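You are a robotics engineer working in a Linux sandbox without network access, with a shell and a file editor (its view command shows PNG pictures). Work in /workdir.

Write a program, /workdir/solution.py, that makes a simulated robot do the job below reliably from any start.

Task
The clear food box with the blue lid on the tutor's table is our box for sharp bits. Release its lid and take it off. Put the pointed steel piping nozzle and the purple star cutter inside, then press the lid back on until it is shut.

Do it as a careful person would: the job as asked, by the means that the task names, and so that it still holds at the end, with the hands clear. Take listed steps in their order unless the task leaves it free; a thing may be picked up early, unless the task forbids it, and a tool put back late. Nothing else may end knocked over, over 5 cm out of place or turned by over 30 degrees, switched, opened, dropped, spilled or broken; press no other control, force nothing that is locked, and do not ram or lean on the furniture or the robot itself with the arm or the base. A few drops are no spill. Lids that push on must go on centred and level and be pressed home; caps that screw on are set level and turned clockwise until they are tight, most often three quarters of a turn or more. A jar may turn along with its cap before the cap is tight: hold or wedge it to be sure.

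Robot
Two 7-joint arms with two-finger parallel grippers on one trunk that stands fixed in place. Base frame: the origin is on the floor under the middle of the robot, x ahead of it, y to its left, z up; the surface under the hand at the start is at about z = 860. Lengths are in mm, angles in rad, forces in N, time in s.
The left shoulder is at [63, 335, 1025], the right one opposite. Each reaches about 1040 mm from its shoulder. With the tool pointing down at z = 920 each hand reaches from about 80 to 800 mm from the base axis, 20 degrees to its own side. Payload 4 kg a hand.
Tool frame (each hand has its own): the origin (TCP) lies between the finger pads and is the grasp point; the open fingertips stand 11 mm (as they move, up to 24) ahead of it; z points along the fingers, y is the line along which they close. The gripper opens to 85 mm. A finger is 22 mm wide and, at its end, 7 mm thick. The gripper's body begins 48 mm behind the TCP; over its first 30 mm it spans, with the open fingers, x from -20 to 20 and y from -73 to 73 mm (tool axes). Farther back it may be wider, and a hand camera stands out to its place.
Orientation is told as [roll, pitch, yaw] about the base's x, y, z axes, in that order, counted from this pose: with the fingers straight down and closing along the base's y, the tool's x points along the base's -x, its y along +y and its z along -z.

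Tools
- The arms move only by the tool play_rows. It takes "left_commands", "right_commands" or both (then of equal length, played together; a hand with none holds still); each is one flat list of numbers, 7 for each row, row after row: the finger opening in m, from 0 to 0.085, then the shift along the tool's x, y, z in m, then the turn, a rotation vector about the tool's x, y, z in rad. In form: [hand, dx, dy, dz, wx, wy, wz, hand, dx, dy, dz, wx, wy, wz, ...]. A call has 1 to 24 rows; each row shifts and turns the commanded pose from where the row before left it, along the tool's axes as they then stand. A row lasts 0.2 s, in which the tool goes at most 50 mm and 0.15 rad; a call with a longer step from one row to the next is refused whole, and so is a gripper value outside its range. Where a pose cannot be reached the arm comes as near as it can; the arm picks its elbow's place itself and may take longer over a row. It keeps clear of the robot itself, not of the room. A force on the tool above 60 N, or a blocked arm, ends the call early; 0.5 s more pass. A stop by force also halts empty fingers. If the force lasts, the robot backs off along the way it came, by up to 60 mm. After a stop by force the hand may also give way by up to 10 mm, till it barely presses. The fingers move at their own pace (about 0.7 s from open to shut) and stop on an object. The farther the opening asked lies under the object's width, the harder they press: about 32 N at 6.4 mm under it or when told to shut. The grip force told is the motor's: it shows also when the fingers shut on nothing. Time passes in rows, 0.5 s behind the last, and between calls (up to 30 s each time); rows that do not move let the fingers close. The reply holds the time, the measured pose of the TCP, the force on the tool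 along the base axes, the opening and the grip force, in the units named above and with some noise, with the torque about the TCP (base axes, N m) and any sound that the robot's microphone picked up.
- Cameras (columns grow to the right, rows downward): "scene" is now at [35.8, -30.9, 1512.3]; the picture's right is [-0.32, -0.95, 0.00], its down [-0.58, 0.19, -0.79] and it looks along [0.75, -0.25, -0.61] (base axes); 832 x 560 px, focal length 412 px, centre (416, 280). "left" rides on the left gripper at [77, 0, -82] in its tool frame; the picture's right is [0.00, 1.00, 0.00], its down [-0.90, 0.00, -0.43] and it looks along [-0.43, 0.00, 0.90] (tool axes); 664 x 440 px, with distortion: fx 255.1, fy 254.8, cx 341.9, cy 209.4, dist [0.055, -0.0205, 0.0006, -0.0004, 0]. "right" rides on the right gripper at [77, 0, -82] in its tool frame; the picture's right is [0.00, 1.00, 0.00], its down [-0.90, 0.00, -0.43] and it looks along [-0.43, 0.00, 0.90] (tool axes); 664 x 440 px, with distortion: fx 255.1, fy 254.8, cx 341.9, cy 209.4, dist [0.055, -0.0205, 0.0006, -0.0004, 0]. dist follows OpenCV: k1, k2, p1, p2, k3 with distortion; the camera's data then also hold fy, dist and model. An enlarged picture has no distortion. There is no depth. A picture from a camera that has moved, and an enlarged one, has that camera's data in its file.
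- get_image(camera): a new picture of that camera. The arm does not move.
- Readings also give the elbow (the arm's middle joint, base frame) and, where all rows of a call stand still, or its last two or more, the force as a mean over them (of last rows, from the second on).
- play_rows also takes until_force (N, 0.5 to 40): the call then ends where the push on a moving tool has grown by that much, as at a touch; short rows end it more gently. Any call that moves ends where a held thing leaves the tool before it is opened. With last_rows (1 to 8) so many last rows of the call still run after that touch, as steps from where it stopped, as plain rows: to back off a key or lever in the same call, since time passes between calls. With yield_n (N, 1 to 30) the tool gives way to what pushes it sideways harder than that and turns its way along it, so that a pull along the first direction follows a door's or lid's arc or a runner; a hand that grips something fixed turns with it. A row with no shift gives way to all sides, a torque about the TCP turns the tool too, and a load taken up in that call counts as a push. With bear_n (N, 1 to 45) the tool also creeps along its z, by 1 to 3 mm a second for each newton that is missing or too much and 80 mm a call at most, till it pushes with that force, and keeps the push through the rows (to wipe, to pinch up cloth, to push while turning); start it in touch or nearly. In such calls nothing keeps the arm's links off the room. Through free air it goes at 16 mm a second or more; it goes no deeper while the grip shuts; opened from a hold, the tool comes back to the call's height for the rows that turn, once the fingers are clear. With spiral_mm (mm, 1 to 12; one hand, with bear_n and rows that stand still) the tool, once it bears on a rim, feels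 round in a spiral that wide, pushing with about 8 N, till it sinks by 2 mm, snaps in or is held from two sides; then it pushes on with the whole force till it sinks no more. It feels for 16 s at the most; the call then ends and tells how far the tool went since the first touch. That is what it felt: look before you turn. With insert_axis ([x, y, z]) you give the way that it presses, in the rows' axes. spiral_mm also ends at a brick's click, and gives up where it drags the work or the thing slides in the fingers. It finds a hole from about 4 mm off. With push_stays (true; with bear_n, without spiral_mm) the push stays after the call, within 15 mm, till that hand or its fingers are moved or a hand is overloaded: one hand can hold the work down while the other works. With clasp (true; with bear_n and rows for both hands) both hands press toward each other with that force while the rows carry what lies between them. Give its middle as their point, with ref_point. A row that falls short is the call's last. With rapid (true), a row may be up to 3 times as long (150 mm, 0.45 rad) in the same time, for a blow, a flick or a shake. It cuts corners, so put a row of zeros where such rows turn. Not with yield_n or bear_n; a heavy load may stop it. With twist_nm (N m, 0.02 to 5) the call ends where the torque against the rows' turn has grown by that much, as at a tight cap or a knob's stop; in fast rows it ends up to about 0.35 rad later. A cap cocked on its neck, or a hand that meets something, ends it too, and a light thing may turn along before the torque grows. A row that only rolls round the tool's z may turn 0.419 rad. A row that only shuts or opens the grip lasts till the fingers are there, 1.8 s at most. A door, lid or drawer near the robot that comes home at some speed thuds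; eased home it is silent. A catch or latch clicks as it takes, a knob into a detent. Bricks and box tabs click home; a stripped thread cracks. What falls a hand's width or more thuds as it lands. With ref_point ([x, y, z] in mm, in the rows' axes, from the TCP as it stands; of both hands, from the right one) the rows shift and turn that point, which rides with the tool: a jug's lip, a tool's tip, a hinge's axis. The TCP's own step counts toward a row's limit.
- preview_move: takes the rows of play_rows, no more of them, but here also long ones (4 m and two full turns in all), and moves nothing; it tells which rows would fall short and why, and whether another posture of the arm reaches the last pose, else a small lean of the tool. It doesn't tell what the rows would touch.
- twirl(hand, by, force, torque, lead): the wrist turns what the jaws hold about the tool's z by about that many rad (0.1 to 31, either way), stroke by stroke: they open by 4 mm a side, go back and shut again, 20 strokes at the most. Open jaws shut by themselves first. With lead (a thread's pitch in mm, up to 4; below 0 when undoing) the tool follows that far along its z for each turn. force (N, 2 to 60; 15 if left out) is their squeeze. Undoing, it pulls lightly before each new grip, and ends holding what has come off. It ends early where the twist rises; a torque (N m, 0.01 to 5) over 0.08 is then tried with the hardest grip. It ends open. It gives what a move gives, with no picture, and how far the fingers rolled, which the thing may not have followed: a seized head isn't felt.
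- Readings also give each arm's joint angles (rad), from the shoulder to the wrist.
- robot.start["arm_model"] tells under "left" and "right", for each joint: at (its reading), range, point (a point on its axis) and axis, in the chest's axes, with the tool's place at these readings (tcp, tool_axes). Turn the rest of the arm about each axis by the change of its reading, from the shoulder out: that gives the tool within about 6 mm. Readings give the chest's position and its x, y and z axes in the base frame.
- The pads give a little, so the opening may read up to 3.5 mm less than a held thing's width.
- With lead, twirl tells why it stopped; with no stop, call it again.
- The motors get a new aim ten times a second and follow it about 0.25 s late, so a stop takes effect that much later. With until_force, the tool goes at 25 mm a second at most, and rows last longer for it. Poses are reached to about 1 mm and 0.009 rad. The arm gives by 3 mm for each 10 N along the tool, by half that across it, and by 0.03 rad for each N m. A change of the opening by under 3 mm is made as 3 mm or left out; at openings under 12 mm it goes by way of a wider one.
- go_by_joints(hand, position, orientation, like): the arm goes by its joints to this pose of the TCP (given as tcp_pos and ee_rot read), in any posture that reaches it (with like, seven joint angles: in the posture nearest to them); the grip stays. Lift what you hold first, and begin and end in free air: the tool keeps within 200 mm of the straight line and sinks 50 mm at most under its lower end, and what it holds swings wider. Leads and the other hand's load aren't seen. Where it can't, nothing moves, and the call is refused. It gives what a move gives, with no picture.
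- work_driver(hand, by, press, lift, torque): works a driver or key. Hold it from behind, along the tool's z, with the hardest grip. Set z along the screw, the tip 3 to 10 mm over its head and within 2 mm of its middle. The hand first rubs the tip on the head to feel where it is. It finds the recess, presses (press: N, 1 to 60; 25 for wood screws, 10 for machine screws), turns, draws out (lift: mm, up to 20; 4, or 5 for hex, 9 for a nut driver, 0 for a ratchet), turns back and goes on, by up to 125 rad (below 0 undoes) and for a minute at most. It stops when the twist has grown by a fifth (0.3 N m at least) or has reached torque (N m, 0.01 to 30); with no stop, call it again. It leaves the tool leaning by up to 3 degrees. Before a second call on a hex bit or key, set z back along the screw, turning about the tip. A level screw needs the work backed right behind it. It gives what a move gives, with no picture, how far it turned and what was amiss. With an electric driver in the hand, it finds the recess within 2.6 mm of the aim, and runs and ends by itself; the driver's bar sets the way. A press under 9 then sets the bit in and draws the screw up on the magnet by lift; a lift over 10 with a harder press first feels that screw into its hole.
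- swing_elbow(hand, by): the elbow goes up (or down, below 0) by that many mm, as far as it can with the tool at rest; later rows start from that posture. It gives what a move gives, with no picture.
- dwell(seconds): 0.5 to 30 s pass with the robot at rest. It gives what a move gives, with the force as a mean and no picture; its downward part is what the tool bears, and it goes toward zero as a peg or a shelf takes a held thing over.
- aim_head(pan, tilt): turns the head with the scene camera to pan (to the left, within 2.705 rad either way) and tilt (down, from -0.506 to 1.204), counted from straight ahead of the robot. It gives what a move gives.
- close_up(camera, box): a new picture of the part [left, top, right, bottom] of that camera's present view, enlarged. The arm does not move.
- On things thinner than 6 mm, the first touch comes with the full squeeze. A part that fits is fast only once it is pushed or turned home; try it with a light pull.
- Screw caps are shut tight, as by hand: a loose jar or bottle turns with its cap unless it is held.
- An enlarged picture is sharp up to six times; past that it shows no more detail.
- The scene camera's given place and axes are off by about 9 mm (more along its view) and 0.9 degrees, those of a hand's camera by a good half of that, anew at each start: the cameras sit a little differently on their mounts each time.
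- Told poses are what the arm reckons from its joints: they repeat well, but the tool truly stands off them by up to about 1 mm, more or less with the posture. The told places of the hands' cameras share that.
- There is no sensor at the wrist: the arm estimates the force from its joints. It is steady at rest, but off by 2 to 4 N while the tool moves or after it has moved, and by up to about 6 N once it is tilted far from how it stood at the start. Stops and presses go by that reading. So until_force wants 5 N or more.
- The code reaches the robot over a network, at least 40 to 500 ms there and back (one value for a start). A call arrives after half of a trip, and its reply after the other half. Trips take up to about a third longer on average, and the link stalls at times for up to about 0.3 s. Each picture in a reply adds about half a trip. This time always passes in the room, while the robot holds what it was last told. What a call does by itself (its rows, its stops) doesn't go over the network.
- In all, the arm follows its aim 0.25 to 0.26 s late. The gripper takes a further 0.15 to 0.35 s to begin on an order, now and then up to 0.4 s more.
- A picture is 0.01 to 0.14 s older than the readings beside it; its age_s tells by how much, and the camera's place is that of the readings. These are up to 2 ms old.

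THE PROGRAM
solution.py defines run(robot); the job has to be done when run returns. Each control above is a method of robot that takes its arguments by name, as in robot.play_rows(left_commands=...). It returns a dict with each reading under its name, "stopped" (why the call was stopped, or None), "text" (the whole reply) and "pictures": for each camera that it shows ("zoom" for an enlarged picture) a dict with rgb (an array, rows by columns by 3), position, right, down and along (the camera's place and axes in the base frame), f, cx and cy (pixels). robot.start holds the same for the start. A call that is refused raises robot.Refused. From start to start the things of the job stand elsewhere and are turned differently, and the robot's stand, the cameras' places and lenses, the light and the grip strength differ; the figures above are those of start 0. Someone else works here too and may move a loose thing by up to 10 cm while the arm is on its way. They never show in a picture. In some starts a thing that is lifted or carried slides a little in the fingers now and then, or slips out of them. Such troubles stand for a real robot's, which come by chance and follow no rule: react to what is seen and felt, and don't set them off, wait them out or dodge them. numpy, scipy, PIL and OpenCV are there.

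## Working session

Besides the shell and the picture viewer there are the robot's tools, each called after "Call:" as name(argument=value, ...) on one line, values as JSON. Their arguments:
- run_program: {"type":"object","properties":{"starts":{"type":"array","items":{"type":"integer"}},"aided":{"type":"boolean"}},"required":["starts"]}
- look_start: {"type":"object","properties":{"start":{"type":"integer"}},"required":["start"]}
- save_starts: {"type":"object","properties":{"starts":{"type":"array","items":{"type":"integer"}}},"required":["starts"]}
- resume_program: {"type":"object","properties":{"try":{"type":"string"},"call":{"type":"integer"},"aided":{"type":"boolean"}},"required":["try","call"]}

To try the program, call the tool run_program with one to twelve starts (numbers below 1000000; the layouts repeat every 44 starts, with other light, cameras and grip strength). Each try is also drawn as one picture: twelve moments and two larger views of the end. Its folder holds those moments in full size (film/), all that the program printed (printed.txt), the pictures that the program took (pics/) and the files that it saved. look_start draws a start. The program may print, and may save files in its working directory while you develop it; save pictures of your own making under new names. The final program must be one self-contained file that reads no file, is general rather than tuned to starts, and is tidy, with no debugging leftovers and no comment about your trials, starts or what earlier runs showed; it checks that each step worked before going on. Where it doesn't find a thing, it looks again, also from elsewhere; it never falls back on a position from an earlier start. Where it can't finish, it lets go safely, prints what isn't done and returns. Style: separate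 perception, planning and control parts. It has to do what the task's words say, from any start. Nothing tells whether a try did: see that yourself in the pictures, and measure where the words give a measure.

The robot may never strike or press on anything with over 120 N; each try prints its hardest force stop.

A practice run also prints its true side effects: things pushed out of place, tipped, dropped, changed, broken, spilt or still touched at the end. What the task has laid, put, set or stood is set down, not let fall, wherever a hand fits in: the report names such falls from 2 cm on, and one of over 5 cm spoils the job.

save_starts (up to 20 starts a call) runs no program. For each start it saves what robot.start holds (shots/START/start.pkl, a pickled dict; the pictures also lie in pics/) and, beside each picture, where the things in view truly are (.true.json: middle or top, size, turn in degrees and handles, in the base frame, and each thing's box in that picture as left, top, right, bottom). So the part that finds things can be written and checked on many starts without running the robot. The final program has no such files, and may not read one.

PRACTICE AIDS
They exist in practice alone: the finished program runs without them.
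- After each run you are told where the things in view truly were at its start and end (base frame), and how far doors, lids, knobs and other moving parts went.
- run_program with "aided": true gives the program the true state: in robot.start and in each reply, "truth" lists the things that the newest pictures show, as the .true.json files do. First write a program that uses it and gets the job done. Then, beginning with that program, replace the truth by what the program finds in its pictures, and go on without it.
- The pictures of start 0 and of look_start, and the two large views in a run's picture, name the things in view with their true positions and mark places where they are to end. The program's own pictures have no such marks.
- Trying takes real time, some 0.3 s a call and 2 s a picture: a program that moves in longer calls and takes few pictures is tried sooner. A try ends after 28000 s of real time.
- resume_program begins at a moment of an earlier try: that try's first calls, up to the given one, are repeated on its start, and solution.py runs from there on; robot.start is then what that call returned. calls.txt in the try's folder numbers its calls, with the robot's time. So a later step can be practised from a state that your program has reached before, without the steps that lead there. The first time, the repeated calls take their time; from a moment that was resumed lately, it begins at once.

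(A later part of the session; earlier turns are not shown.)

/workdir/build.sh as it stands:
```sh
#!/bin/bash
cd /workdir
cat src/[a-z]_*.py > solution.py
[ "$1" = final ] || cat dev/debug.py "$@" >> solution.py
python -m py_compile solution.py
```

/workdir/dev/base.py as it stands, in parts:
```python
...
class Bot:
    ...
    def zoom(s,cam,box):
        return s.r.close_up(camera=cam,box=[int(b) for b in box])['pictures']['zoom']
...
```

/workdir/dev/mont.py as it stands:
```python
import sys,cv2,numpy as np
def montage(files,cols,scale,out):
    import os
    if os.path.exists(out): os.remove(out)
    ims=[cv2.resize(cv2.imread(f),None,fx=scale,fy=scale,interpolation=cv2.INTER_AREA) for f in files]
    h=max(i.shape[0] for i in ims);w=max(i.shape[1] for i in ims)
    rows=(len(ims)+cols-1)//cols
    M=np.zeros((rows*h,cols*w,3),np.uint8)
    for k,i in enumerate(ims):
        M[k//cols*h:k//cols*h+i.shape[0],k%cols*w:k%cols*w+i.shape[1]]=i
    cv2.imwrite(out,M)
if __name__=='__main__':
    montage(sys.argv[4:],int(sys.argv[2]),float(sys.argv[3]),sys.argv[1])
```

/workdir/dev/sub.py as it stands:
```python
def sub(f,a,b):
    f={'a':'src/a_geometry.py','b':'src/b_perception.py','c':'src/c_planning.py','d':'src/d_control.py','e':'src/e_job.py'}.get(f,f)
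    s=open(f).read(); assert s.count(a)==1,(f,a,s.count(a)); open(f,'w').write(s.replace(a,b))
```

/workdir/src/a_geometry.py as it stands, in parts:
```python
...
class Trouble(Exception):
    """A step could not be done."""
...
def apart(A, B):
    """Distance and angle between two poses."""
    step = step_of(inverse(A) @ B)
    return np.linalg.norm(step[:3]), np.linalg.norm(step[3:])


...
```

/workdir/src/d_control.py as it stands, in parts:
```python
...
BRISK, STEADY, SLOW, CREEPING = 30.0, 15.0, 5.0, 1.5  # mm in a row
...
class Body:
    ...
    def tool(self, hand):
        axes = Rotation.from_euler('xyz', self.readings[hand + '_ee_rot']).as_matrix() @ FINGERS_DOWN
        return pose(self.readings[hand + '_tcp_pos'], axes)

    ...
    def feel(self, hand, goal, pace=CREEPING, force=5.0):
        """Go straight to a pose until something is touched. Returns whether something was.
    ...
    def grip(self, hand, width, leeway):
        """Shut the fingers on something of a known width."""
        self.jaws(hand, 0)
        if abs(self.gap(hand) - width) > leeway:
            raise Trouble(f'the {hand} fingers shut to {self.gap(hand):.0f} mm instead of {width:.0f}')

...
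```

View /tmp/m.png

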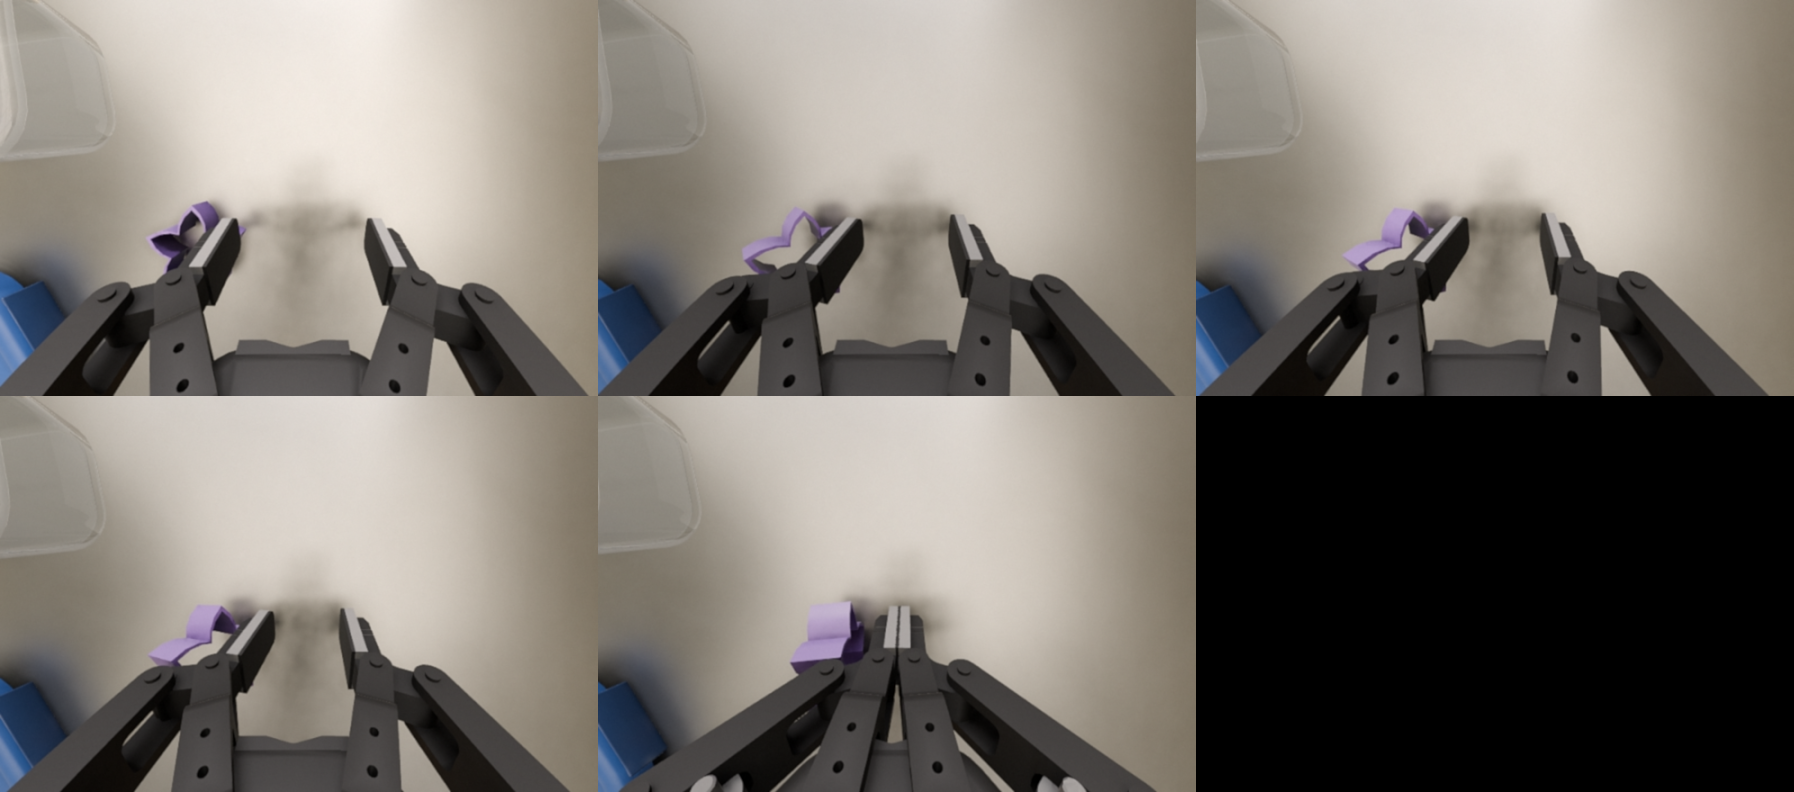

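```bash
cd /workdir && cat > /tmp/ed.py <<'EOF'
from sub import sub
sub('e','''        body.feel(plan.hand, plan.poses[2], SLOW, 8.0)
        body.grip(''','''        if body.feel(plan.hand, plan.poses[2], SLOW, 8.0) and apart(body.tool(plan.hand), plan.poses[2])[0] > 4.5:
            raise Trouble(f'the fingers touch something before they are round the {name}')
        body.grip(''')
EOF
./py /tmp/ed.py; awk 'length>115{print FILENAME": "FNR}' src/*.py; cat /tmp/att.py; ./build.sh /tmp/att.py
```

```text
ATTEMPTS = 14
```

Call:
run_program(starts=[6000,6001,6002,6003,6004,6005,6006,6007,6008,6009,6010,6011])

```text
start 6000: the program ran to its end; ended at 372 s after 229 calls; force stops 0; side effects: none; picture: runs/084_start6000/film.png
truly, at the start (base frame, mm): food box middle [785.0, -20.0, 890.0], turned 90.0 degrees; used piping nozzle middle [559.0, 144.0, 881.0], turned 26.0 degrees; star cookie cutter middle [689.0, -104.0, 870.0], turned -150.0 degrees; right tutor socket switch middle [272.0, 77.0, 931.0], turned to -7.0 degrees (shut -7.0, open 7.0); left tutor socket switch middle [272.0, 33.0, 931.0], turned to -7.0 degrees (shut -7.0, open 7.0); two-tier marbled cake middle [525.0, 435.0, 991.0], turned 90.0 degrees; plain cookie middle [565.0, -170.0, 864.0], turned 90.0 degrees
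truly, at the end (base frame, mm): food box middle [798.0, -12.0, 890.0], turned 89.0 degrees; used piping nozzle middle [796.0, -54.0, 885.0], turned 31.0 degrees; star cookie cutter middle [790.0, 10.0, 874.0], turned -151.0 degrees; two-tier marbled cake middle [525.0, 435.0, 991.0], turned 90.0 degrees
truly, parts that move: right tutor socket switch turns from -7 (shut) to 7 (open) degrees: -7 at the start, -7 to -7 on the way, -7 at the end; left tutor socket switch turns from -7 (shut) to 7 (open) degrees: -7 at the start, -7 to -7 on the way, -7 at the end
Trouble: the left hand lost what it held.
Done: both sharp bits are in the shut box.

start 6001: the program ran to its end; ended at 338 s after 201 calls; force stops 0; side effects: none; picture: runs/084_start6001/film.png
truly, at the start (base frame, mm): food box middle [783.0, 30.0, 890.0], turned 90.0 degrees; used piping nozzle middle [680.0, 71.0, 881.0], turned 89.0 degrees; star cookie cutter middle [633.0, -337.0, 870.0], turned -26.0 degrees; right tutor socket switch middle [272.0, 127.0, 931.0], turned to -7.0 degrees (shut -7.0, open 7.0); left tutor socket switch middle [272.0, 83.0, 931.0], turned to -7.0 degrees (shut -7.0, open 7.0); plain cookie middle [563.0, -120.0, 864.0], turned 90.0 degrees; two-tier marbled cake middle [525.0, 485.0, 991.0], turned 90.0 degrees
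truly, at the end (base frame, mm): food box middle [795.0, 38.0, 890.0], turned 89.0 degrees; used piping nozzle middle [794.0, 84.0, 885.0], turned 87.0 degrees; star cookie cutter middle [792.0, 17.0, 874.0], turned 5.0 degrees; two-tier marbled cake middle [525.0, 485.0, 991.0], turned 90.0 degrees
truly, parts that move: right tutor socket switch turns from -7 (shut) to 7 (open) degrees: -7 at the start, -7 to -7 on the way, -7 at the end; left tutor socket switch turns from -7 (shut) to 7 (open) degrees: -7 at the start, -7 to -7 on the way, -7 at the end
Done: both sharp bits are in the shut box.

start 6002: the program ran to its end; ended at 308 s after 196 calls; force stops 0; side effects: none; picture: runs/084_start6002/film.png
truly, at the start (base frame, mm): food box middle [691.0, -70.0, 890.0], turned 90.0 degrees; used piping nozzle middle [643.0, 198.0, 881.0], turned -157.0 degrees; star cookie cutter middle [746.0, -251.0, 870.0], turned 58.0 degrees; two-tier marbled cake middle [525.0, 385.0, 991.0], turned 90.0 degrees; right tutor socket switch middle [272.0, 27.0, 931.0], turned to -7.0 degrees (shut -7.0, open 7.0); plain cookie middle [471.0, -220.0, 864.0], turned 90.0 degrees; left tutor socket switch middle [272.0, -17.0, 931.0], turned to -7.0 degrees (shut -7.0, open 7.0); lid middle [691.0, -70.0, 919.0], turned 90.0 degrees
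truly, at the end (base frame, mm): food box middle [699.0, -69.0, 890.0], turned 88.0 degrees; used piping nozzle middle [700.0, -26.0, 885.0], turned -159.0 degrees; star cookie cutter middle [702.0, -80.0, 874.0], turned 42.0 degrees; two-tier marbled cake middle [525.0, 385.0, 991.0], turned 90.0 degrees
truly, parts that move: right tutor socket switch turns from -7 (shut) to 7 (open) degrees: -7 at the start, -7 to -7 on the way, -7 at the end; left tutor socket switch turns from -7 (shut) to 7 (open) degrees: -7 at the start, -7 to -7 on the way, -7 at the end
Done: both sharp bits are in the shut box.

start 6003: the program ran to its end; ended at 349 s after 192 calls; force stops 0; side effects: none; picture: runs/084_start6003/film.png
truly, at the start (base frame, mm): food box middle [680.0, -155.0, 890.0], turned 90.0 degrees; used piping nozzle middle [607.0, -187.0, 881.0], turned 174.0 degrees; star cookie cutter middle [541.0, -115.0, 870.0], turned -29.0 degrees; plain cookie middle [460.0, -305.0, 864.0], turned 90.0 degrees; left tutor socket switch middle [322.0, 83.0, 931.0], turned to -7.0 degrees (shut -7.0, open 7.0); right tutor socket switch middle [322.0, 127.0, 931.0], turned to -7.0 degrees (shut -7.0, open 7.0); lid middle [680.0, -155.0, 919.0], turned 90.0 degrees
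truly, at the end (base frame, mm): food box middle [691.0, -152.0, 890.0], turned 89.0 degrees; used piping nozzle middle [693.0, -103.0, 885.0], turned -97.0 degrees; star cookie cutter middle [695.0, -169.0, 874.0], turned -29.0 degrees; two-tier marbled cake middle [575.0, 485.0, 991.0], turned 90.0 degrees
truly, parts that move: left tutor socket switch turns from -7 (shut) to 7 (open) degrees: -7 at the start, -7 to -7 on the way, -7 at the end; right tutor socket switch turns from -7 (shut) to 7 (open) degrees: -7 at the start, -7 to -7 on the way, -7 at the end
Done: both sharp bits are in the shut box.

start 6004: the program ran to its end; ended at 495 s after 241 calls; force stops 0; side effects: none; picture: runs/084_start6004/film.png
truly, at the start (base frame, mm): food box middle [628.0, -20.0, 890.0], turned 90.0 degrees; used piping nozzle middle [472.0, -6.0, 881.0], turned 147.0 degrees; star cookie cutter middle [706.0, -222.0, 870.0], turned -162.0 degrees; right tutor socket switch middle [322.0, 77.0, 931.0], turned to -7.0 degrees (shut -7.0, open 7.0); left tutor socket switch middle [322.0, 33.0, 931.0], turned to -7.0 degrees (shut -7.0, open 7.0); plain cookie middle [408.0, -170.0, 864.0], turned 90.0 degrees; two-tier marbled cake middle [575.0, 435.0, 991.0], turned 90.0 degrees; lid middle [628.0, -20.0, 919.0], turned 90.0 degrees
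truly, at the end (base frame, mm): food box middle [634.0, -12.0, 890.0], turned 89.0 degrees; used piping nozzle middle [630.0, -64.0, 885.0], turned 132.0 degrees; star cookie cutter middle [633.0, -5.0, 874.0], turned -138.0 degrees; two-tier marbled cake middle [575.0, 435.0, 991.0], turned 90.0 degrees
truly, parts that move: right tutor socket switch turns from -7 (shut) to 7 (open) degrees: -7 at the start, -7 to -7 on the way, -7 at the end; left tutor socket switch turns from -7 (shut) to 7 (open) degrees: -7 at the start, -7 to -7 on the way, -7 at the end
Trouble: the left hand lost what it held.
Done: both sharp bits are in the shut box.

start 6005: the program ran to its end; ended at 346 s after 205 calls; force stops 0; side effects: none; picture: runs/084_start6005/film.png
truly, at the start (base frame, mm): food box middle [630.0, -132.0, 890.0], turned 90.0 degrees; used piping nozzle middle [446.0, -94.0, 881.0], turned -98.0 degrees; star cookie cutter middle [742.0, -339.0, 870.0], turned -89.0 degrees; right tutor socket switch middle [272.0, 77.0, 931.0], turned to -7.0 degrees (shut -7.0, open 7.0); left tutor socket switch middle [272.0, 33.0, 931.0], turned to -7.0 degrees (shut -7.0, open 7.0); plain cookie middle [410.0, -282.0, 864.0], turned 90.0 degrees; lid middle [630.0, -132.0, 919.0], turned 90.0 degrees; two-tier marbled cake middle [525.0, 435.0, 991.0], turned 90.0 degrees
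truly, at the end (base frame, mm): food box middle [640.0, -125.0, 890.0], turned 89.0 degrees; used piping nozzle middle [640.0, -72.0, 885.0], turned -26.0 degrees; star cookie cutter middle [642.0, -133.0, 874.0], turned -73.0 degrees; two-tier marbled cake middle [525.0, 435.0, 991.0], turned 90.0 degrees
truly, parts that move: right tutor socket switch turns from -7 (shut) to 7 (open) degrees: -7 at the start, -7 to -7 on the way, -7 at the end; left tutor socket switch turns from -7 (shut) to 7 (open) degrees: -7 at the start, -7 to -7 on the way, -7 at the end
Done: both sharp bits are in the shut box.

start 6006: the program ran to its end; ended at 501 s after 244 calls; force stops 0; side effects: none; picture: runs/084_start6006/film.png
truly, at the start (base frame, mm): food box middle [578.0, 30.0, 890.0], turned 90.0 degrees; used piping nozzle middle [670.0, 297.0, 881.0], turned -29.0 degrees; star cookie cutter middle [355.0, -286.0, 870.0], turned 18.0 degrees; right tutor socket switch middle [272.0, 127.0, 931.0], turned to -7.0 degrees (shut -7.0, open 7.0); left tutor socket switch middle [272.0, 83.0, 931.0], turned to -7.0 degrees (shut -7.0, open 7.0); plain cookie middle [358.0, -120.0, 864.0], turned 90.0 degrees; lid middle [578.0, 30.0, 919.0], turned 90.0 degrees; two-tier marbled cake middle [525.0, 485.0, 991.0], turned 90.0 degrees
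truly, at the end (base frame, mm): food box middle [589.0, 33.0, 890.0], turned 89.0 degrees; used piping nozzle middle [589.0, 87.0, 885.0], turned -40.0 degrees; star cookie cutter middle [586.0, 17.0, 874.0], turned -20.0 degrees; two-tier marbled cake middle [525.0, 485.0, 991.0], turned 90.0 degrees
truly, parts that move: right tutor socket switch turns from -7 (shut) to 7 (open) degrees: -7 at the start, -7 to -7 on the way, -7 at the end; left tutor socket switch turns from -7 (shut) to 7 (open) degrees: -7 at the start, -7 to -7 on the way, -7 at the end
Trouble: the lid has not gone onto the box.
Done: both sharp bits are in the shut box.

start 6007: the program ran to its end; ended at 328 s after 206 calls; force stops 0; side effects: none; picture: runs/084_start6007/film.png
truly, at the start (base frame, mm): food box middle [630.0, -192.0, 890.0], turned 90.0 degrees; used piping nozzle middle [630.0, 155.0, 881.0], turned 149.0 degrees; star cookie cutter middle [598.0, -426.0, 870.0], turned 63.0 degrees; right tutor socket switch middle [272.0, 77.0, 931.0], turned to -7.0 degrees (shut -7.0, open 7.0); left tutor socket switch middle [272.0, 33.0, 931.0], turned to -7.0 degrees (shut -7.0, open 7.0); plain cookie middle [410.0, -342.0, 864.0], turned 90.0 degrees; lid middle [630.0, -192.0, 919.0], turned 90.0 degrees; two-tier marbled cake middle [525.0, 435.0, 991.0], turned 90.0 degrees
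truly, at the end (base frame, mm): food box middle [642.0, -190.0, 890.0], turned 89.0 degrees; used piping nozzle middle [642.0, -140.0, 885.0], turned 177.0 degrees; star cookie cutter middle [646.0, -201.0, 874.0], turned 76.0 degrees; two-tier marbled cake middle [525.0, 435.0, 991.0], turned 90.0 degrees; plain cookie middle [410.0, -342.0, 864.0], turned 90.0 degrees
truly, parts that move: right tutor socket switch turns from -7 (shut) to 7 (open) degrees: -7 at the start, -7 to -7 on the way, -7 at the end; left tutor socket switch turns from -7 (shut) to 7 (open) degrees: -7 at the start, -7 to -7 on the way, -7 at the end
Done: both sharp bits are in the shut box.

start 6008: the program ran to its end; ended at 401 s after 206 calls; force stops 0; side effects: none; picture: runs/084_start6008/film.png
truly, at the start (base frame, mm): food box middle [662.0, 80.0, 890.0], turned 90.0 degrees; used piping nozzle middle [486.0, 224.0, 881.0], turned -143.0 degrees; star cookie cutter middle [734.0, -235.0, 870.0], turned 28.0 degrees; plain cookie middle [442.0, -70.0, 864.0], turned 90.0 degrees; right tutor socket switch middle [272.0, 177.0, 931.0], turned to -7.0 degrees (shut -7.0, open 7.0); left tutor socket switch middle [272.0, 133.0, 931.0], turned to -7.0 degrees (shut -7.0, open 7.0); lid middle [662.0, 80.0, 919.0], turned 90.0 degrees
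truly, at the end (base frame, mm): food box middle [671.0, 86.0, 890.0], turned 90.0 degrees; used piping nozzle middle [671.0, 135.0, 885.0], turned -159.0 degrees; star cookie cutter middle [675.0, 78.0, 874.0], turned 6.0 degrees; two-tier marbled cake middle [525.0, 535.0, 991.0], turned 90.0 degrees
truly, parts that move: right tutor socket switch turns from -7 (shut) to 7 (open) degrees: -7 at the start, -7 to -7 on the way, -7 at the end; left tutor socket switch turns from -7 (shut) to 7 (open) degrees: -7 at the start, -7 to -7 on the way, -7 at the end
Done: both sharp bits are in the shut box.

start 6009: the program ran to its end; ended at 388 s after 195 calls; force stops 0; side effects: none; picture: runs/084_start6009/film.png
truly, at the start (base frame, mm): food box middle [630.0, -128.0, 890.0], turned 90.0 degrees; used piping nozzle middle [575.0, 98.0, 881.0], turned -176.0 degrees; star cookie cutter middle [519.0, -232.0, 870.0], turned -37.0 degrees; right tutor socket switch middle [272.0, 77.0, 931.0], turned to -7.0 degrees (shut -7.0, open 7.0); left tutor socket switch middle [272.0, 33.0, 931.0], turned to -7.0 degrees (shut -7.0, open 7.0); plain cookie middle [410.0, -278.0, 864.0], turned 90.0 degrees; lid middle [630.0, -128.0, 919.0], turned 90.0 degrees; two-tier marbled cake middle [525.0, 435.0, 991.0], turned 90.0 degrees
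truly, at the end (base frame, mm): food box middle [640.0, -124.0, 890.0], turned 87.0 degrees; used piping nozzle middle [641.0, -71.0, 885.0], turned -150.0 degrees; star cookie cutter middle [643.0, -141.0, 874.0], turned -39.0 degrees; two-tier marbled cake middle [525.0, 435.0, 991.0], turned 90.0 degrees
truly, parts that move: right tutor socket switch turns from -7 (shut) to 7 (open) degrees: -7 at the start, -7 to -7 on the way, -7 at the end; left tutor socket switch turns from -7 (shut) to 7 (open) degrees: -7 at the start, -7 to -7 on the way, -7 at the end
Done: both sharp bits are in the shut box.

start 6010: the program ran to its end; ended at 385 s after 219 calls; force stops 0; side effects: none; picture: runs/084_start6010/film.png
truly, at the start (base frame, mm): food box middle [590.0, -20.0, 890.0], turned 90.0 degrees; used piping nozzle middle [500.0, 176.0, 881.0], turned -174.0 degrees; star cookie cutter middle [562.0, -327.0, 870.0], turned -102.0 degrees; right tutor socket switch middle [272.0, 77.0, 931.0], turned to -7.0 degrees (shut -7.0, open 7.0); left tutor socket switch middle [272.0, 33.0, 931.0], turned to -7.0 degrees (shut -7.0, open 7.0); plain cookie middle [370.0, -170.0, 864.0], turned 90.0 degrees; lid middle [590.0, -20.0, 919.0], turned 90.0 degrees; two-tier marbled cake middle [525.0, 435.0, 991.0], turned 90.0 degrees
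truly, at the end (base frame, mm): food box middle [602.0, -13.0, 890.0], turned 90.0 degrees; used piping nozzle middle [602.0, 39.0, 885.0], turned 174.0 degrees; star cookie cutter middle [604.0, -28.0, 885.0], turned 7.0 degrees; two-tier marbled cake middle [525.0, 435.0, 991.0], turned 90.0 degrees
truly, parts that move: right tutor socket switch turns from -7 (shut) to 7 (open) degrees: -7 at the start, -7 to -7 on the way, -7 at the end; left tutor socket switch turns from -7 (shut) to 7 (open) degrees: -7 at the start, -7 to -7 on the way, -7 at the end
Trouble: the right hand lost what it held.
Done: both sharp bits are in the shut box.

start 6011: the program ran to its end; ended at 341 s after 196 calls; force stops 0; side effects: none; picture: runs/084_start6011/film.png
truly, at the start (base frame, mm): food box middle [680.0, -162.0, 890.0], turned 90.0 degrees; used piping nozzle middle [696.0, -20.0, 881.0], turned 172.0 degrees; star cookie cutter middle [572.0, -187.0, 870.0], turned 59.0 degrees; right tutor socket switch middle [322.0, 77.0, 931.0], turned to -7.0 degrees (shut -7.0, open 7.0); left tutor socket switch middle [322.0, 33.0, 931.0], turned to -7.0 degrees (shut -7.0, open 7.0); plain cookie middle [460.0, -312.0, 864.0], turned 90.0 degrees; lid middle [680.0, -162.0, 919.0], turned 90.0 degrees
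truly, at the end (base frame, mm): food box middle [688.0, -159.0, 890.0], turned 90.0 degrees; used piping nozzle middle [687.0, -108.0, 885.0], turned -158.0 degrees; star cookie cutter middle [692.0, -174.0, 874.0], turned 36.0 degrees; two-tier marbled cake middle [575.0, 435.0, 991.0], turned 90.0 degrees
truly, parts that move: right tutor socket switch turns from -7 (shut) to 7 (open) degrees: -7 at the start, -7 to -7 on the way, -7 at the end; left tutor socket switch turns from -7 (shut) to 7 (open) degrees: -7 at the start, -7 to -7 on the way, -7 at the end
Done: both sharp bits are in the shut box.
```

```bash
cd /workdir && cat > dev/ends.sh <<'EOF'
#!/bin/bash
cd /workdir; F=""
for r in runs/$1_*; do F="$F $(ls $r/pics/*zoom.png | sort -t/ -k4 -n | tail -1)"; done
./py dev/mont.py /tmp/m.png 4 0.5 $F
EOF
chmod +x dev/ends.sh; dev/ends.sh 084; grep -n "PRINT\|Trouble" runs/084_start6006/log.txt | head; awk '/put_lid_on/{f=1} f' runs/084_start6006/log.txt | cut -c1-190 | head -70
```

```text
204: 373.5 PRINT Trouble: the lid has not gone onto the box.
279: 499.2 PRINT Done: both sharp bits are in the shut box.
 311.1 >> put_lid_on #154
 318.6    #155 play l 1  [358.6, 579.0, 1220.8] [0.002, 0.14, -2.443] F [0.0, -0.3, -1.0] M [-0.06, -0.02, -0.03] gap 85.1  
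 321.5    #156 go_b l 0  [530.5, 376.9, 1190.5] [-0.005, 0.407, -2.721] F [-0.2, -0.7, -2.3] M [-0.01, 0.01, 0.05] gap 85.1  
 324.4    #157 go_b l 0  [537.4, 25.3, 1011.9] [-0.002, 0.422, 3.14] F [-0.3, -0.4, -2.7] M [-0.07, -0.25, 0.1] gap 85.1  
 324.4  -  plan left cost 0.2 None [0.71, 0.42, -0.0, 1.52, 0.35, 0.9, -0.89] [0.71, 0.42, -0.01, 1.52, 0.36, 0.9, -0.89]
 324.4       fit box [0.57, 0.57, 0.55]
 324.4  =  box left (578.2 28.4 860.0 y89.4 t0.0)  truth None
 324.4 >> take_lid #159
 329.0    #160 play l 1  [537.6, 25.7, 1012.2] [-0.002, 0.422, 3.14] F [-0.1, -0.4, -2.4] M [-0.07, -0.22, 0.09] gap 28.3  
 331.8    #161 go_b l 0  [505.3, -46.2, 1036.4] [-0.611, 0.408, 2.262] F [-1.2, -1.2, -1.0] M [0.06, -0.23, 0.04] gap 28.3  
 334.6    #162 go_b l 0  [450.4, -183.2, 932.8] [-0.969, 0.0, 1.567] F [-1.0, -0.9, -1.7] M [-0.06, -0.43, 0.03] gap 28.3  
 334.6  -  plan left cost 3.6 (578.2 28.4 913.0 y-90.6 t0.0) [1.03, 0.86, -0.5, 1.51, 1.51, 1.29, -0.63] [1.02, 0.86, -0.51, 1.51, 1.51, 1.29, -0.63]
 334.6       fit lid [0.83, 0.83, 0.83]
 334.6  =  lid left (594.4 -179.4 870.0 y-90.3 t0.0)  truth None
 338.3    #165 play l 6  [521.5, -178.1, 894.8] [-0.969, 0.002, 1.569] F [-1.5, -0.7, -2.7] M [-0.15, -0.72, 0.07] gap 28.3  
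 339.4    #166 play l 1  [522.3, -179.1, 895.1] [-0.969, 0.002, 1.569] F [-1.5, -0.9, -3.1] M [-0.12, -0.71, 0.1] gap 28.3  
 341.1    #167 play l 4  [522.2, -179.2, 891.5] [-0.979, -0.007, 1.569] F [-0.9, -1.1, 0.8] M [-0.12, -0.43, 0.18] gap 28.3  
 344.9    #168 play l 14  [540.2, -180.0, 891.2] [-0.97, 0.0, 1.557] F [-2.6, -0.4, 2.5] M [-0.26, -0.41, -0.06] gap 28.3  
 346.6    #169 play l 1  [541.6, -179.5, 888.8] [-0.968, 0.005, 1.559] F [-1.4, 0.3, -0.6] M [-0.3, -0.44, -0.16] gap 20.3  
 348.1    #170 play l 3  [541.3, -179.3, 901.1] [-0.969, 0.007, 1.558] F [0.2, -0.2, -2.7] M [-0.24, -0.56, -0.25] gap 20.3  
 348.1  =  in hand [-0.3 -0.6  0.7  0.8  0.8  0. ] (599.0 -179.9 882.9 y-90.7 t0.8) None
 350.8    #172 play l 5  [541.4, -179.8, 962.9] [-0.969, 0.007, 1.558] F [-0.2, -0.7, -3.6] M [-0.23, -0.66, -0.08] gap 20.3  
 354.7    #173 play l 15  [507.7, 29.1, 959.8] [-1.23, 0.012, 1.557] F [0.3, -1.1, -2.0] M [-0.09, -0.5, 0.11] gap 20.3  
 354.7  =  in hand [ 0.3 -1.4 -2.4 -5.1 -0.3  0. ] (567.4 28.2 954.4 y-90.6 t10.5) None
 354.7 >> lay_lid_down left #174
 354.7  =  in hand [-0.2 -1.9 -1.7 -4.4  0.5  0. ] (567.4 28.4 954.4 y-90.7 t10.4) None
 357.4    #176 play l 1  [507.6, 29.0, 954.0] [-1.23, 0.01, 1.558] F [1.5, -0.6, -1.4] M [-0.16, -0.34, 0.1] gap 20.3  
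 361.5    #177 play l 15  [536.0, -179.8, 959.7] [-1.056, 0.007, 1.571] F [0.3, -0.2, -2.8] M [-0.05, -0.48, 0.03] gap 19.9  
 365.0    #178 play l 13 {'until_force': 8.0} [536.4, -180.4, 897.8] [-1.037, 0.005, 1.571] F [0.5, -1.5, -2.2] M [0.03, -0.43, 0.22] gap 19.9  
 367.7    #179 play l 9 {'until_force': 5.0} [536.8, -179.8, 889.4] [-1.059, 0.007, 1.571] F [-0.6, -0.2, 1.5] M [0.16, -0.94, -0.14] gap 19.9  
 369.0    #180 play l 2  [539.0, -179.4, 890.8] [-1.052, 0.014, 1.573] F [-2.3, 0.7, -0.3] M [-0.22, -0.83, -0.2] gap 28.3  
 371.4    #181 play l 7  [518.3, -179.3, 890.8] [-1.054, 0.016, 1.569] F [1.5, 0.0, 1.1] M [-0.14, -0.33, -0.08] gap 28.3  
 373.5    #182 play l 6  [453.5, -178.2, 928.1] [-1.051, 0.016, 1.571] F [1.5, -2.4, -3.3] M [0.09, -0.56, 0.24] gap 28.9  
 373.5 PRINT Trouble: the lid has not gone onto the box.
 373.5 >> let_go #182
 377.0    #183 play l 13  [396.9, -177.9, 959.8] [-1.051, 0.016, 1.571] F [0.0, 0.1, -2.6] M [0.0, -0.54, -0.12] gap 28.9  
 378.5    #184 play l 3  [397.0, -177.7, 990.7] [-1.051, 0.016, 1.571] F [-0.2, 0.8, -3.6] M [-0.15, -0.71, -0.26] gap 28.9  
 381.9    #185 go_b l 0  [521.6, 342.0, 1160.0] [-0.66, 0.131, 2.932] F [2.7, -1.8, -0.7] M [0.11, 0.03, 0.2] gap 28.9  
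 385.3    #186 go_b l 0  [358.2, 578.9, 1221.4] [0.002, 0.138, -2.442] F [1.5, -1.2, -1.0] M [0.25, 0.09, 0.0] gap 28.9  
 385.3 >> survey #186
 385.3       fit lid [1.0, 1.0, 1.0]
 385.3  =  lid scene (588.9 -182.6 870.0 y-90.3 t0.0)  truth None
 385.3       fit box [0.41, 0.41, 0.44]
 385.3  =  box scene (578.2 28.4 860.0 y89.4 t0.0)  truth None
 385.3 >> put_lid_on #190
 391.6    #191 play l 1  [358.3, 578.9, 1221.0] [0.002, 0.138, -2.444] F [1.6, -1.2, -0.7] M [0.26, 0.11, 0.0] gap 85.1  
 394.6    #192 go_b l 0  [499.5, 379.8, 1257.7] [0.072, 0.539, -2.682] F [-0.9, -1.3, -2.6] M [0.12, -0.33, -0.01] gap 85.1  
 397.5    #193 go_b l 0  [537.1, 28.4, 1011.7] [0.002, 0.419, -3.14] F [-0.1, 0.1, -1.7] M [-0.02, -0.06, -0.15] gap 85.1  
 397.5  -  plan left cost 0.2 None [0.71, 0.42, 0.0, 1.53, 0.35, 0.9, -0.88] [0.7, 0.42, -0.02, 1.53, 0.35, 0.9, -0.89]
 397.5       fit box [0.55, 0.54, 0.56]
 397.5  =  box left (578.4 28.4 860.0 y89.4 t0.0)  truth None
 397.5 >> take_lid #195
 401.9    #196 play l 1  [537.3, 28.7, 1012.2] [0.003, 0.419, -3.138] F [-0.4, 0.2, -1.6] M [-0.02, -0.1, -0.14] gap 29.3  
 406.1    #197 go_b l 0  [472.9, -341.1, 1067.4] [1.136, 0.056, -2.611] F [-1.2, -1.0, -1.6] M [-0.27, -0.25, 0.03] gap 29.3  
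 410.3    #198 go_b l 0  [448.8, -181.6, 933.6] [0.97, -0.002, -1.576] F [-1.4, -1.5, -1.0] M [0.02, -0.43, 0.08] gap 29.3  
 410.3  -  plan left cost 3.7 (578.4 28.4 913.0 y-90.6 t0.0) [1.03, 0.85, -0.5, 1.52, -1.63, -1.29, -0.64] [1.04, 0.84, -0.47, 1.52, -1.65, -1.26, -0.64]
 410.3       fit lid [0.85, 0.85, 0.86]
 410.3  =  lid left (593.0 -179.7 870.0 y-90.2 t0.0)  truth None
 414.1    #201 play l 6  [520.4, -179.7, 893.9] [0.97, 0.0, -1.574] F [-2.8, -1.2, -1.8] M [-0.19, -0.61, 0.12] gap 29.3  
 415.2    #202 play l 1  [520.1, -179.8, 894.4] [0.97, -0.002, -1.574] F [-2.8, -1.4, -1.6] M [-0.17, -0.58, 0.14] gap 29.3  
 416.7    #203 play l 3  [521.3, -179.3, 891.8] [0.973, 0.0, -1.574] F [-1.5, -1.6, 0.8] M [-0.06, -0.44, 0.26] gap 29.3  
 420.2    #204 play l 13  [539.5, -179.8, 892.0] [0.969, -0.002, -1.576] F [-3.5, -1.5, 0.4] M [-0.11, -0.54, 0.2] gap 29.3  
 421.9    #205 play l 1  [540.7, -179.6, 890.4] [0.969, 0.007, -1.576] F [-0.1, -0.5, -2.9] M [-0.05, -0.48, 0.03] gap 20.3  
 423.4    #206 play l 3  [540.5, -179.7, 902.2] [0.967, 0.007, -1.576] F [0.4, -0.2, -3.2] M [0.0, -0.47, -0.12] gap 20.3  
 423.4  =  in hand [ 1.2 -1.2  1.1  0.9 -0.1  0. ] (597.5 -181.1 884.2 y-90.3 t0.7) None
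 426.1    #208 play l 5  [540.3, -178.8, 963.1] [0.969, 0.005, -1.576] F [-0.5, -1.1, -1.9] M [-0.01, -0.39, 0.01] gap 20.3  
 430.0    #209 play l 15  [509.5, 29.5, 958.9] [1.231, 0.002, -1.578] F [-1.1, -3.2, -1.3] M [-0.09, -0.55, 0.34] gap 20.3  
 430.0  =  in hand [-0.2 -0.4 -0.9  0.2 -0.8 -0. ] (569.1 28.1 955.5 y-90.7 t16.0) None
 430.0 >> hook_lid #210
 432.2    #211 play l 3  [508.5, 23.7, 950.0] [1.218, 0.082, -1.567] F [0.6, -0.6, -2.2] M [-0.28, -0.45, 0.06] gap 20.3  
```

View /tmp/m.png

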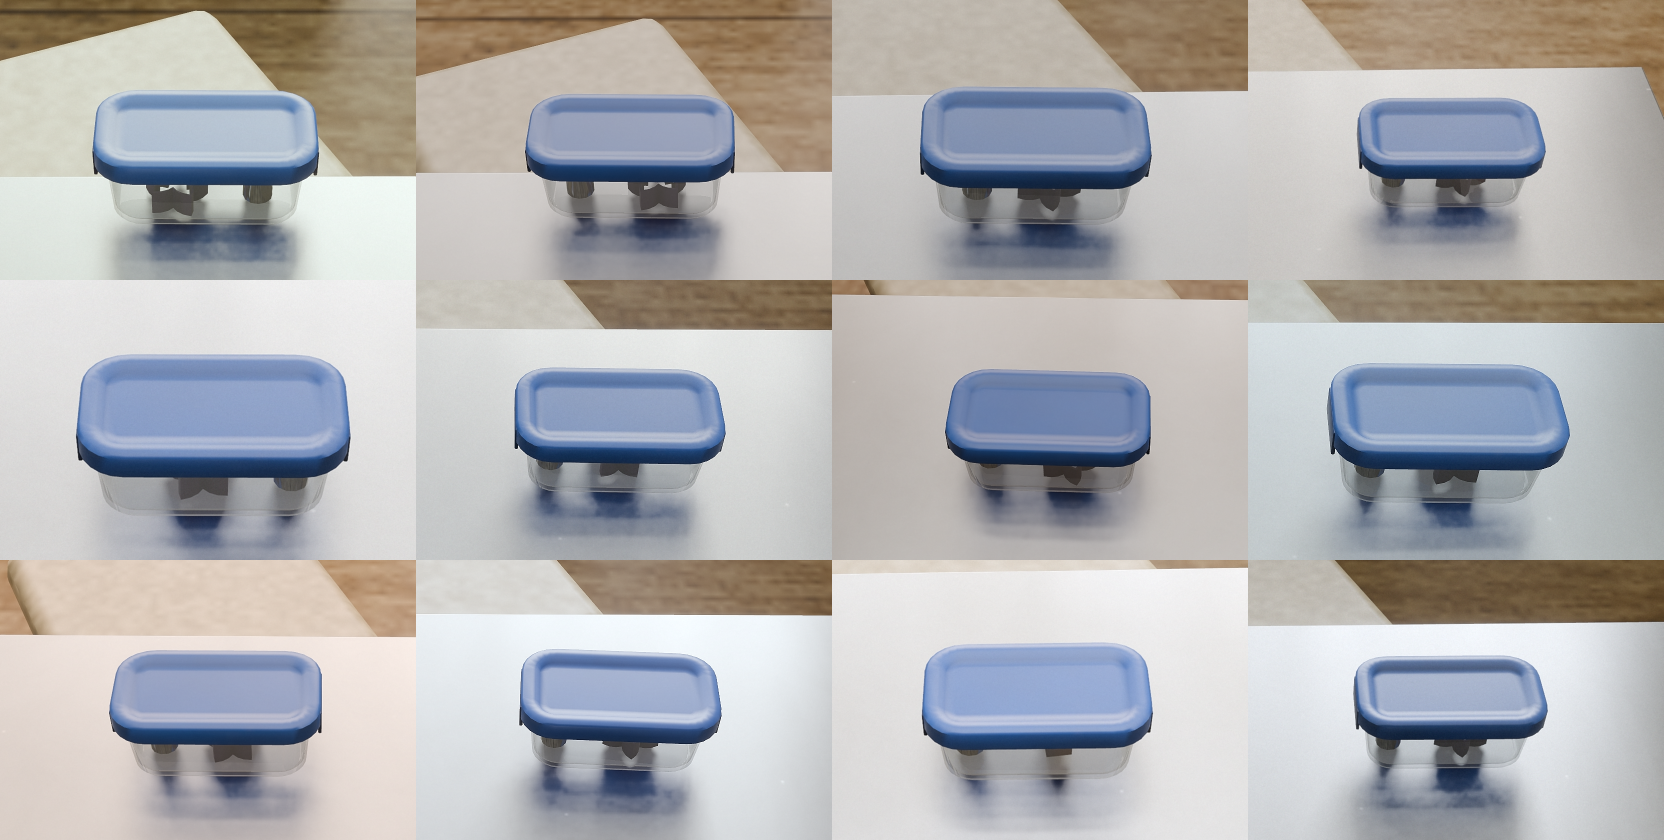

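```bash
cd /workdir && for s in 6000 6004 6010; do echo "== $s"; grep -B9 -A12 "PRINT Trouble" runs/084_start$s/log.txt | cut -c1-220; done
```

```text
== 6000
 255.0  =  lid left (700.9 225.4 870.0 y-30.4 t0.0)  truth None
 257.4    #163 play l 6  [664.0, 162.8, 893.9] [-0.971, -0.002, 2.611] F [-0.1, -1.2, -1.2] M [0.26, -0.11, 0.1] gap 29.1  
 258.2    #164 play l 1  [664.3, 162.8, 895.0] [-0.974, 0.005, 2.609] F [0.1, -1.0, -2.0] M [0.32, -0.22, 0.09] gap 29.1  
 259.6    #165 play l 4  [665.0, 162.3, 891.2] [-0.97, 0.0, 2.609] F [-0.4, -0.9, 0.2] M [0.16, 0.05, 0.08] gap 28.8  
 263.0    #166 play l 14  [673.0, 179.8, 891.3] [-0.967, 0.0, 2.609] F [-2.0, -3.1, 1.4] M [0.22, -0.12, -0.07] gap 28.8  
 264.5    #167 play l 1  [673.5, 180.7, 890.0] [-0.967, -0.002, 2.618] F [0.0, -0.3, -1.8] M [0.11, -0.02, -0.06] gap 20.3  
 265.7    #168 play l 3  [673.4, 180.6, 902.8] [-0.967, 0.0, 2.618] F [1.0, 0.4, -4.0] M [0.39, -0.08, -0.03] gap 20.3  
 265.7  =  in hand [ 1.  -0.4  0.6  0.3  0.3  0. ] (703.2 230.2 884.4 y-30.0 t0.3) None
 267.8    #170 play l 5  [674.1, 180.7, 961.8] [-0.967, 0.0, 2.618] F [-0.4, -0.3, -2.0] M [0.25, -0.13, -0.04] gap 0.0 STOP stopped in row 5 (left hand): the held thing left the tool; the commanded pose is now the  
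 267.8 PRINT Trouble: the left hand lost what it held.
 267.8 >> let_go #170
 271.2    #171 play l 14  [648.1, 134.4, 998.8] [-0.967, 0.0, 2.618] F [0.7, 0.8, -3.3] M [0.22, -0.06, 0.11] gap 14.7  
 272.4    #172 play l 3  [647.5, 134.9, 1028.3] [-0.967, 0.0, 2.618] F [1.5, -0.1, -2.4] M [0.28, 0.04, 0.23] gap 14.7  
 275.4    #173 go_b l 0  [445.8, 462.6, 1337.7] [-0.354, 0.506, -2.936] F [1.0, 0.1, -2.0] M [0.14, -0.01, 0.14] gap 14.7  
 277.9    #174 go_b l 0  [358.2, 579.2, 1220.6] [0.0, 0.14, -2.44] F [-0.6, -0.3, -1.5] M [0.09, -0.01, -0.06] gap 14.7  
 277.9 >> survey #174
 277.9       fit lid [1.0, 1.0, 1.0]
 277.9  =  lid scene (700.2 227.8 870.0 y-26.3 t0.0)  truth None
 277.9       fit box [0.47, 0.47, 0.45]
 277.9  =  box scene (783.6 -17.7 860.0 y90.0 t0.0)  truth None
 277.9 >> put_lid_on #178
 282.5    #179 play l 1  [358.5, 578.9, 1220.8] [0.0, 0.14, -2.44] F [-0.5, -0.3, -1.7] M [0.08, -0.01, -0.05] gap 85.1  
== 6004
  96.7  -  plan left cost 0.9 (469.3 84.1 860.0 y0.0 t0.0) [0.68, 0.56, -0.0, 1.22, -0.0, 1.36, 0.22] [0.67, 0.56, -0.03, 1.22, 0.02, 1.36, 0.2]
  96.7  =  nozzle left (473.2 -5.3 860.0 y0.0 t0.0)  truth None
 100.6    #46 play l 8  [473.3, -5.2, 955.7] [0.002, -0.005, 3.134] F [-1.9, -0.1, 1.2] M [-0.16, -0.24, 0.09] gap 38.0  
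 100.6       icing [473.3  -5.5 885.2] 0.1
 100.6  =  nozzle left (472.8 -5.4 860.0 y0.0 t0.0)  truth None
 103.1    #49 play l 1  [472.7, -5.6, 956.2] [0.002, 0.005, -3.14] F [-1.7, 0.1, 1.4] M [-0.14, -0.27, 0.1] gap 38.0  
 106.0    #50 play l 10 {'until_force': 8.0} [472.3, -5.2, 906.4] [0.002, -0.005, -3.14] F [-0.2, -2.0, 0.9] M [0.22, -0.01, 0.07] gap 38.0  
 107.7    #51 play l 1  [472.3, -5.1, 906.8] [0.002, -0.005, -3.14] F [-0.2, -2.0, 0.9] M [0.22, 0.0, 0.09] gap 14.4  
 109.4    #52 play l 6  [473.0, -5.9, 963.4] [-0.005, 0.0, -3.142] F [-1.7, -1.8, 0.7] M [0.14, -0.22, -0.05] gap 0.0 STOP stopped in row 5 (left hand): the held thing left the tool; the commanded pose is now the  
 109.4 PRINT Trouble: the left hand lost what it held.
 109.4 >> let_go #52
 113.1    #53 play l 14  [472.9, -5.7, 1028.3] [-0.005, -0.002, -3.142] F [0.2, -0.3, 0.4] M [0.05, 0.06, -0.2] gap 14.8  
 114.4    #54 play l 2  [473.4, -5.4, 1057.7] [-0.005, -0.002, -3.14] F [-1.4, 1.2, -0.1] M [-0.07, -0.12, 0.01] gap 14.8  
 117.5    #55 go_b l 0  [504.6, 334.6, 1217.6] [0.093, 0.194, -2.782] F [0.6, -1.8, 1.3] M [0.18, 0.17, 0.07] gap 14.8  
 120.5    #56 go_b l 0  [357.5, 579.9, 1220.9] [0.0, 0.139, -2.442] F [-0.5, 0.2, 0.6] M [0.02, -0.11, 0.06] gap 14.8  
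 120.5 >> survey #56
 120.5       fit lid [1.0, 1.0, 1.0]
 120.5  =  lid scene (626.2 -18.7 911.0 y90.6 t0.0)  truth None
 120.5  =  nozzle scene (472.8 -5.4 860.0 y0.0 t0.0)  truth None
 120.5       fit star [0.77, 0.55]
 120.5  =  star scene (707.6 -222.0 860.0 y54.1 t0.0)  truth None
 120.5 >> open_box #60
== 6010
 219.9       fit star [0.94, 0.27]
 219.9  =  star right (563.4 -324.4 860.0 y42.1 t0.0)  truth None
 222.1    #123 play r 4  [554.8, -325.7, 940.3] [-0.002, -0.002, -3.026] F [-2.2, -1.4, -0.2] M [0.27, -0.08, 0.2] gap 70.4  
 222.1       fit star [1.0, 0.34]
 222.1  =  star right (563.3 -324.2 860.0 y42.1 t0.0)  truth None
 223.7    #126 play r 1  [555.5, -325.2, 939.9] [0.003, 0.003, -3.042] F [-0.8, -0.5, -0.3] M [0.13, 0.04, 0.16] gap 70.4  
 226.4    #127 play r 10 {'until_force': 8.0} [554.9, -325.4, 890.2] [0.003, 0.001, -3.033] F [-1.0, -0.9, 0.1] M [0.28, -0.1, 0.19] gap 70.4  
 228.4    #128 play r 1  [554.4, -325.1, 890.8] [0.005, 0.005, -3.033] F [-0.1, -1.0, 2.3] M [0.28, -0.09, 0.19] gap 52.4  
 230.5    #129 play r 6  [555.6, -325.8, 973.2] [-0.005, -0.005, -3.034] F [-0.7, 0.8, -2.2] M [-0.07, 0.05, 0.11] gap 41.2 STOP stopped in row 6 (right hand): the held thing left the tool; the commanded pose is now the 
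 230.5 PRINT Trouble: the right hand lost what it held.
 230.5 >> let_go #129
 233.3    #130 go_b r 0  [357.7, -579.1, 1221.0] [-0.002, 0.143, 2.447] F [-0.1, -1.0, 0.0] M [0.25, 0.15, 0.18] gap 0.0  
 233.3 >> survey #130
 233.3       fit lid [1.0, 1.0, 1.0]
 233.3  =  lid scene (712.2 -192.6 870.0 y-89.4 t0.0)  truth None
 233.3       fit box [0.43, 0.43, 0.43]
 233.3  =  box scene (591.6 -17.8 860.0 y89.7 t0.0)  truth None
 233.3       fit star [0.55, 0.76]
 233.3  =  star scene (549.8 -353.8 860.0 y55.0 t0.0) TIPPED truth None
 233.3 >> put_in star #135
 240.2    #136 play r 1  [357.9, -579.0, 1221.1] [-0.002, 0.143, 2.438] F [0.0, -0.8, -0.1] M [0.22, 0.17, 0.15] gap 41.9  
 244.0    #137 go_b r 0  [549.3, -353.2, 1007.7] [0.0, 0.0, -2.182] F [-1.6, 0.3, -0.3] M [0.19, -0.17, 0.19] gap 41.6  
```

```bash
cd /workdir && ./build.sh final && cp solution.py final_085.py
```

```text
(no output)
```

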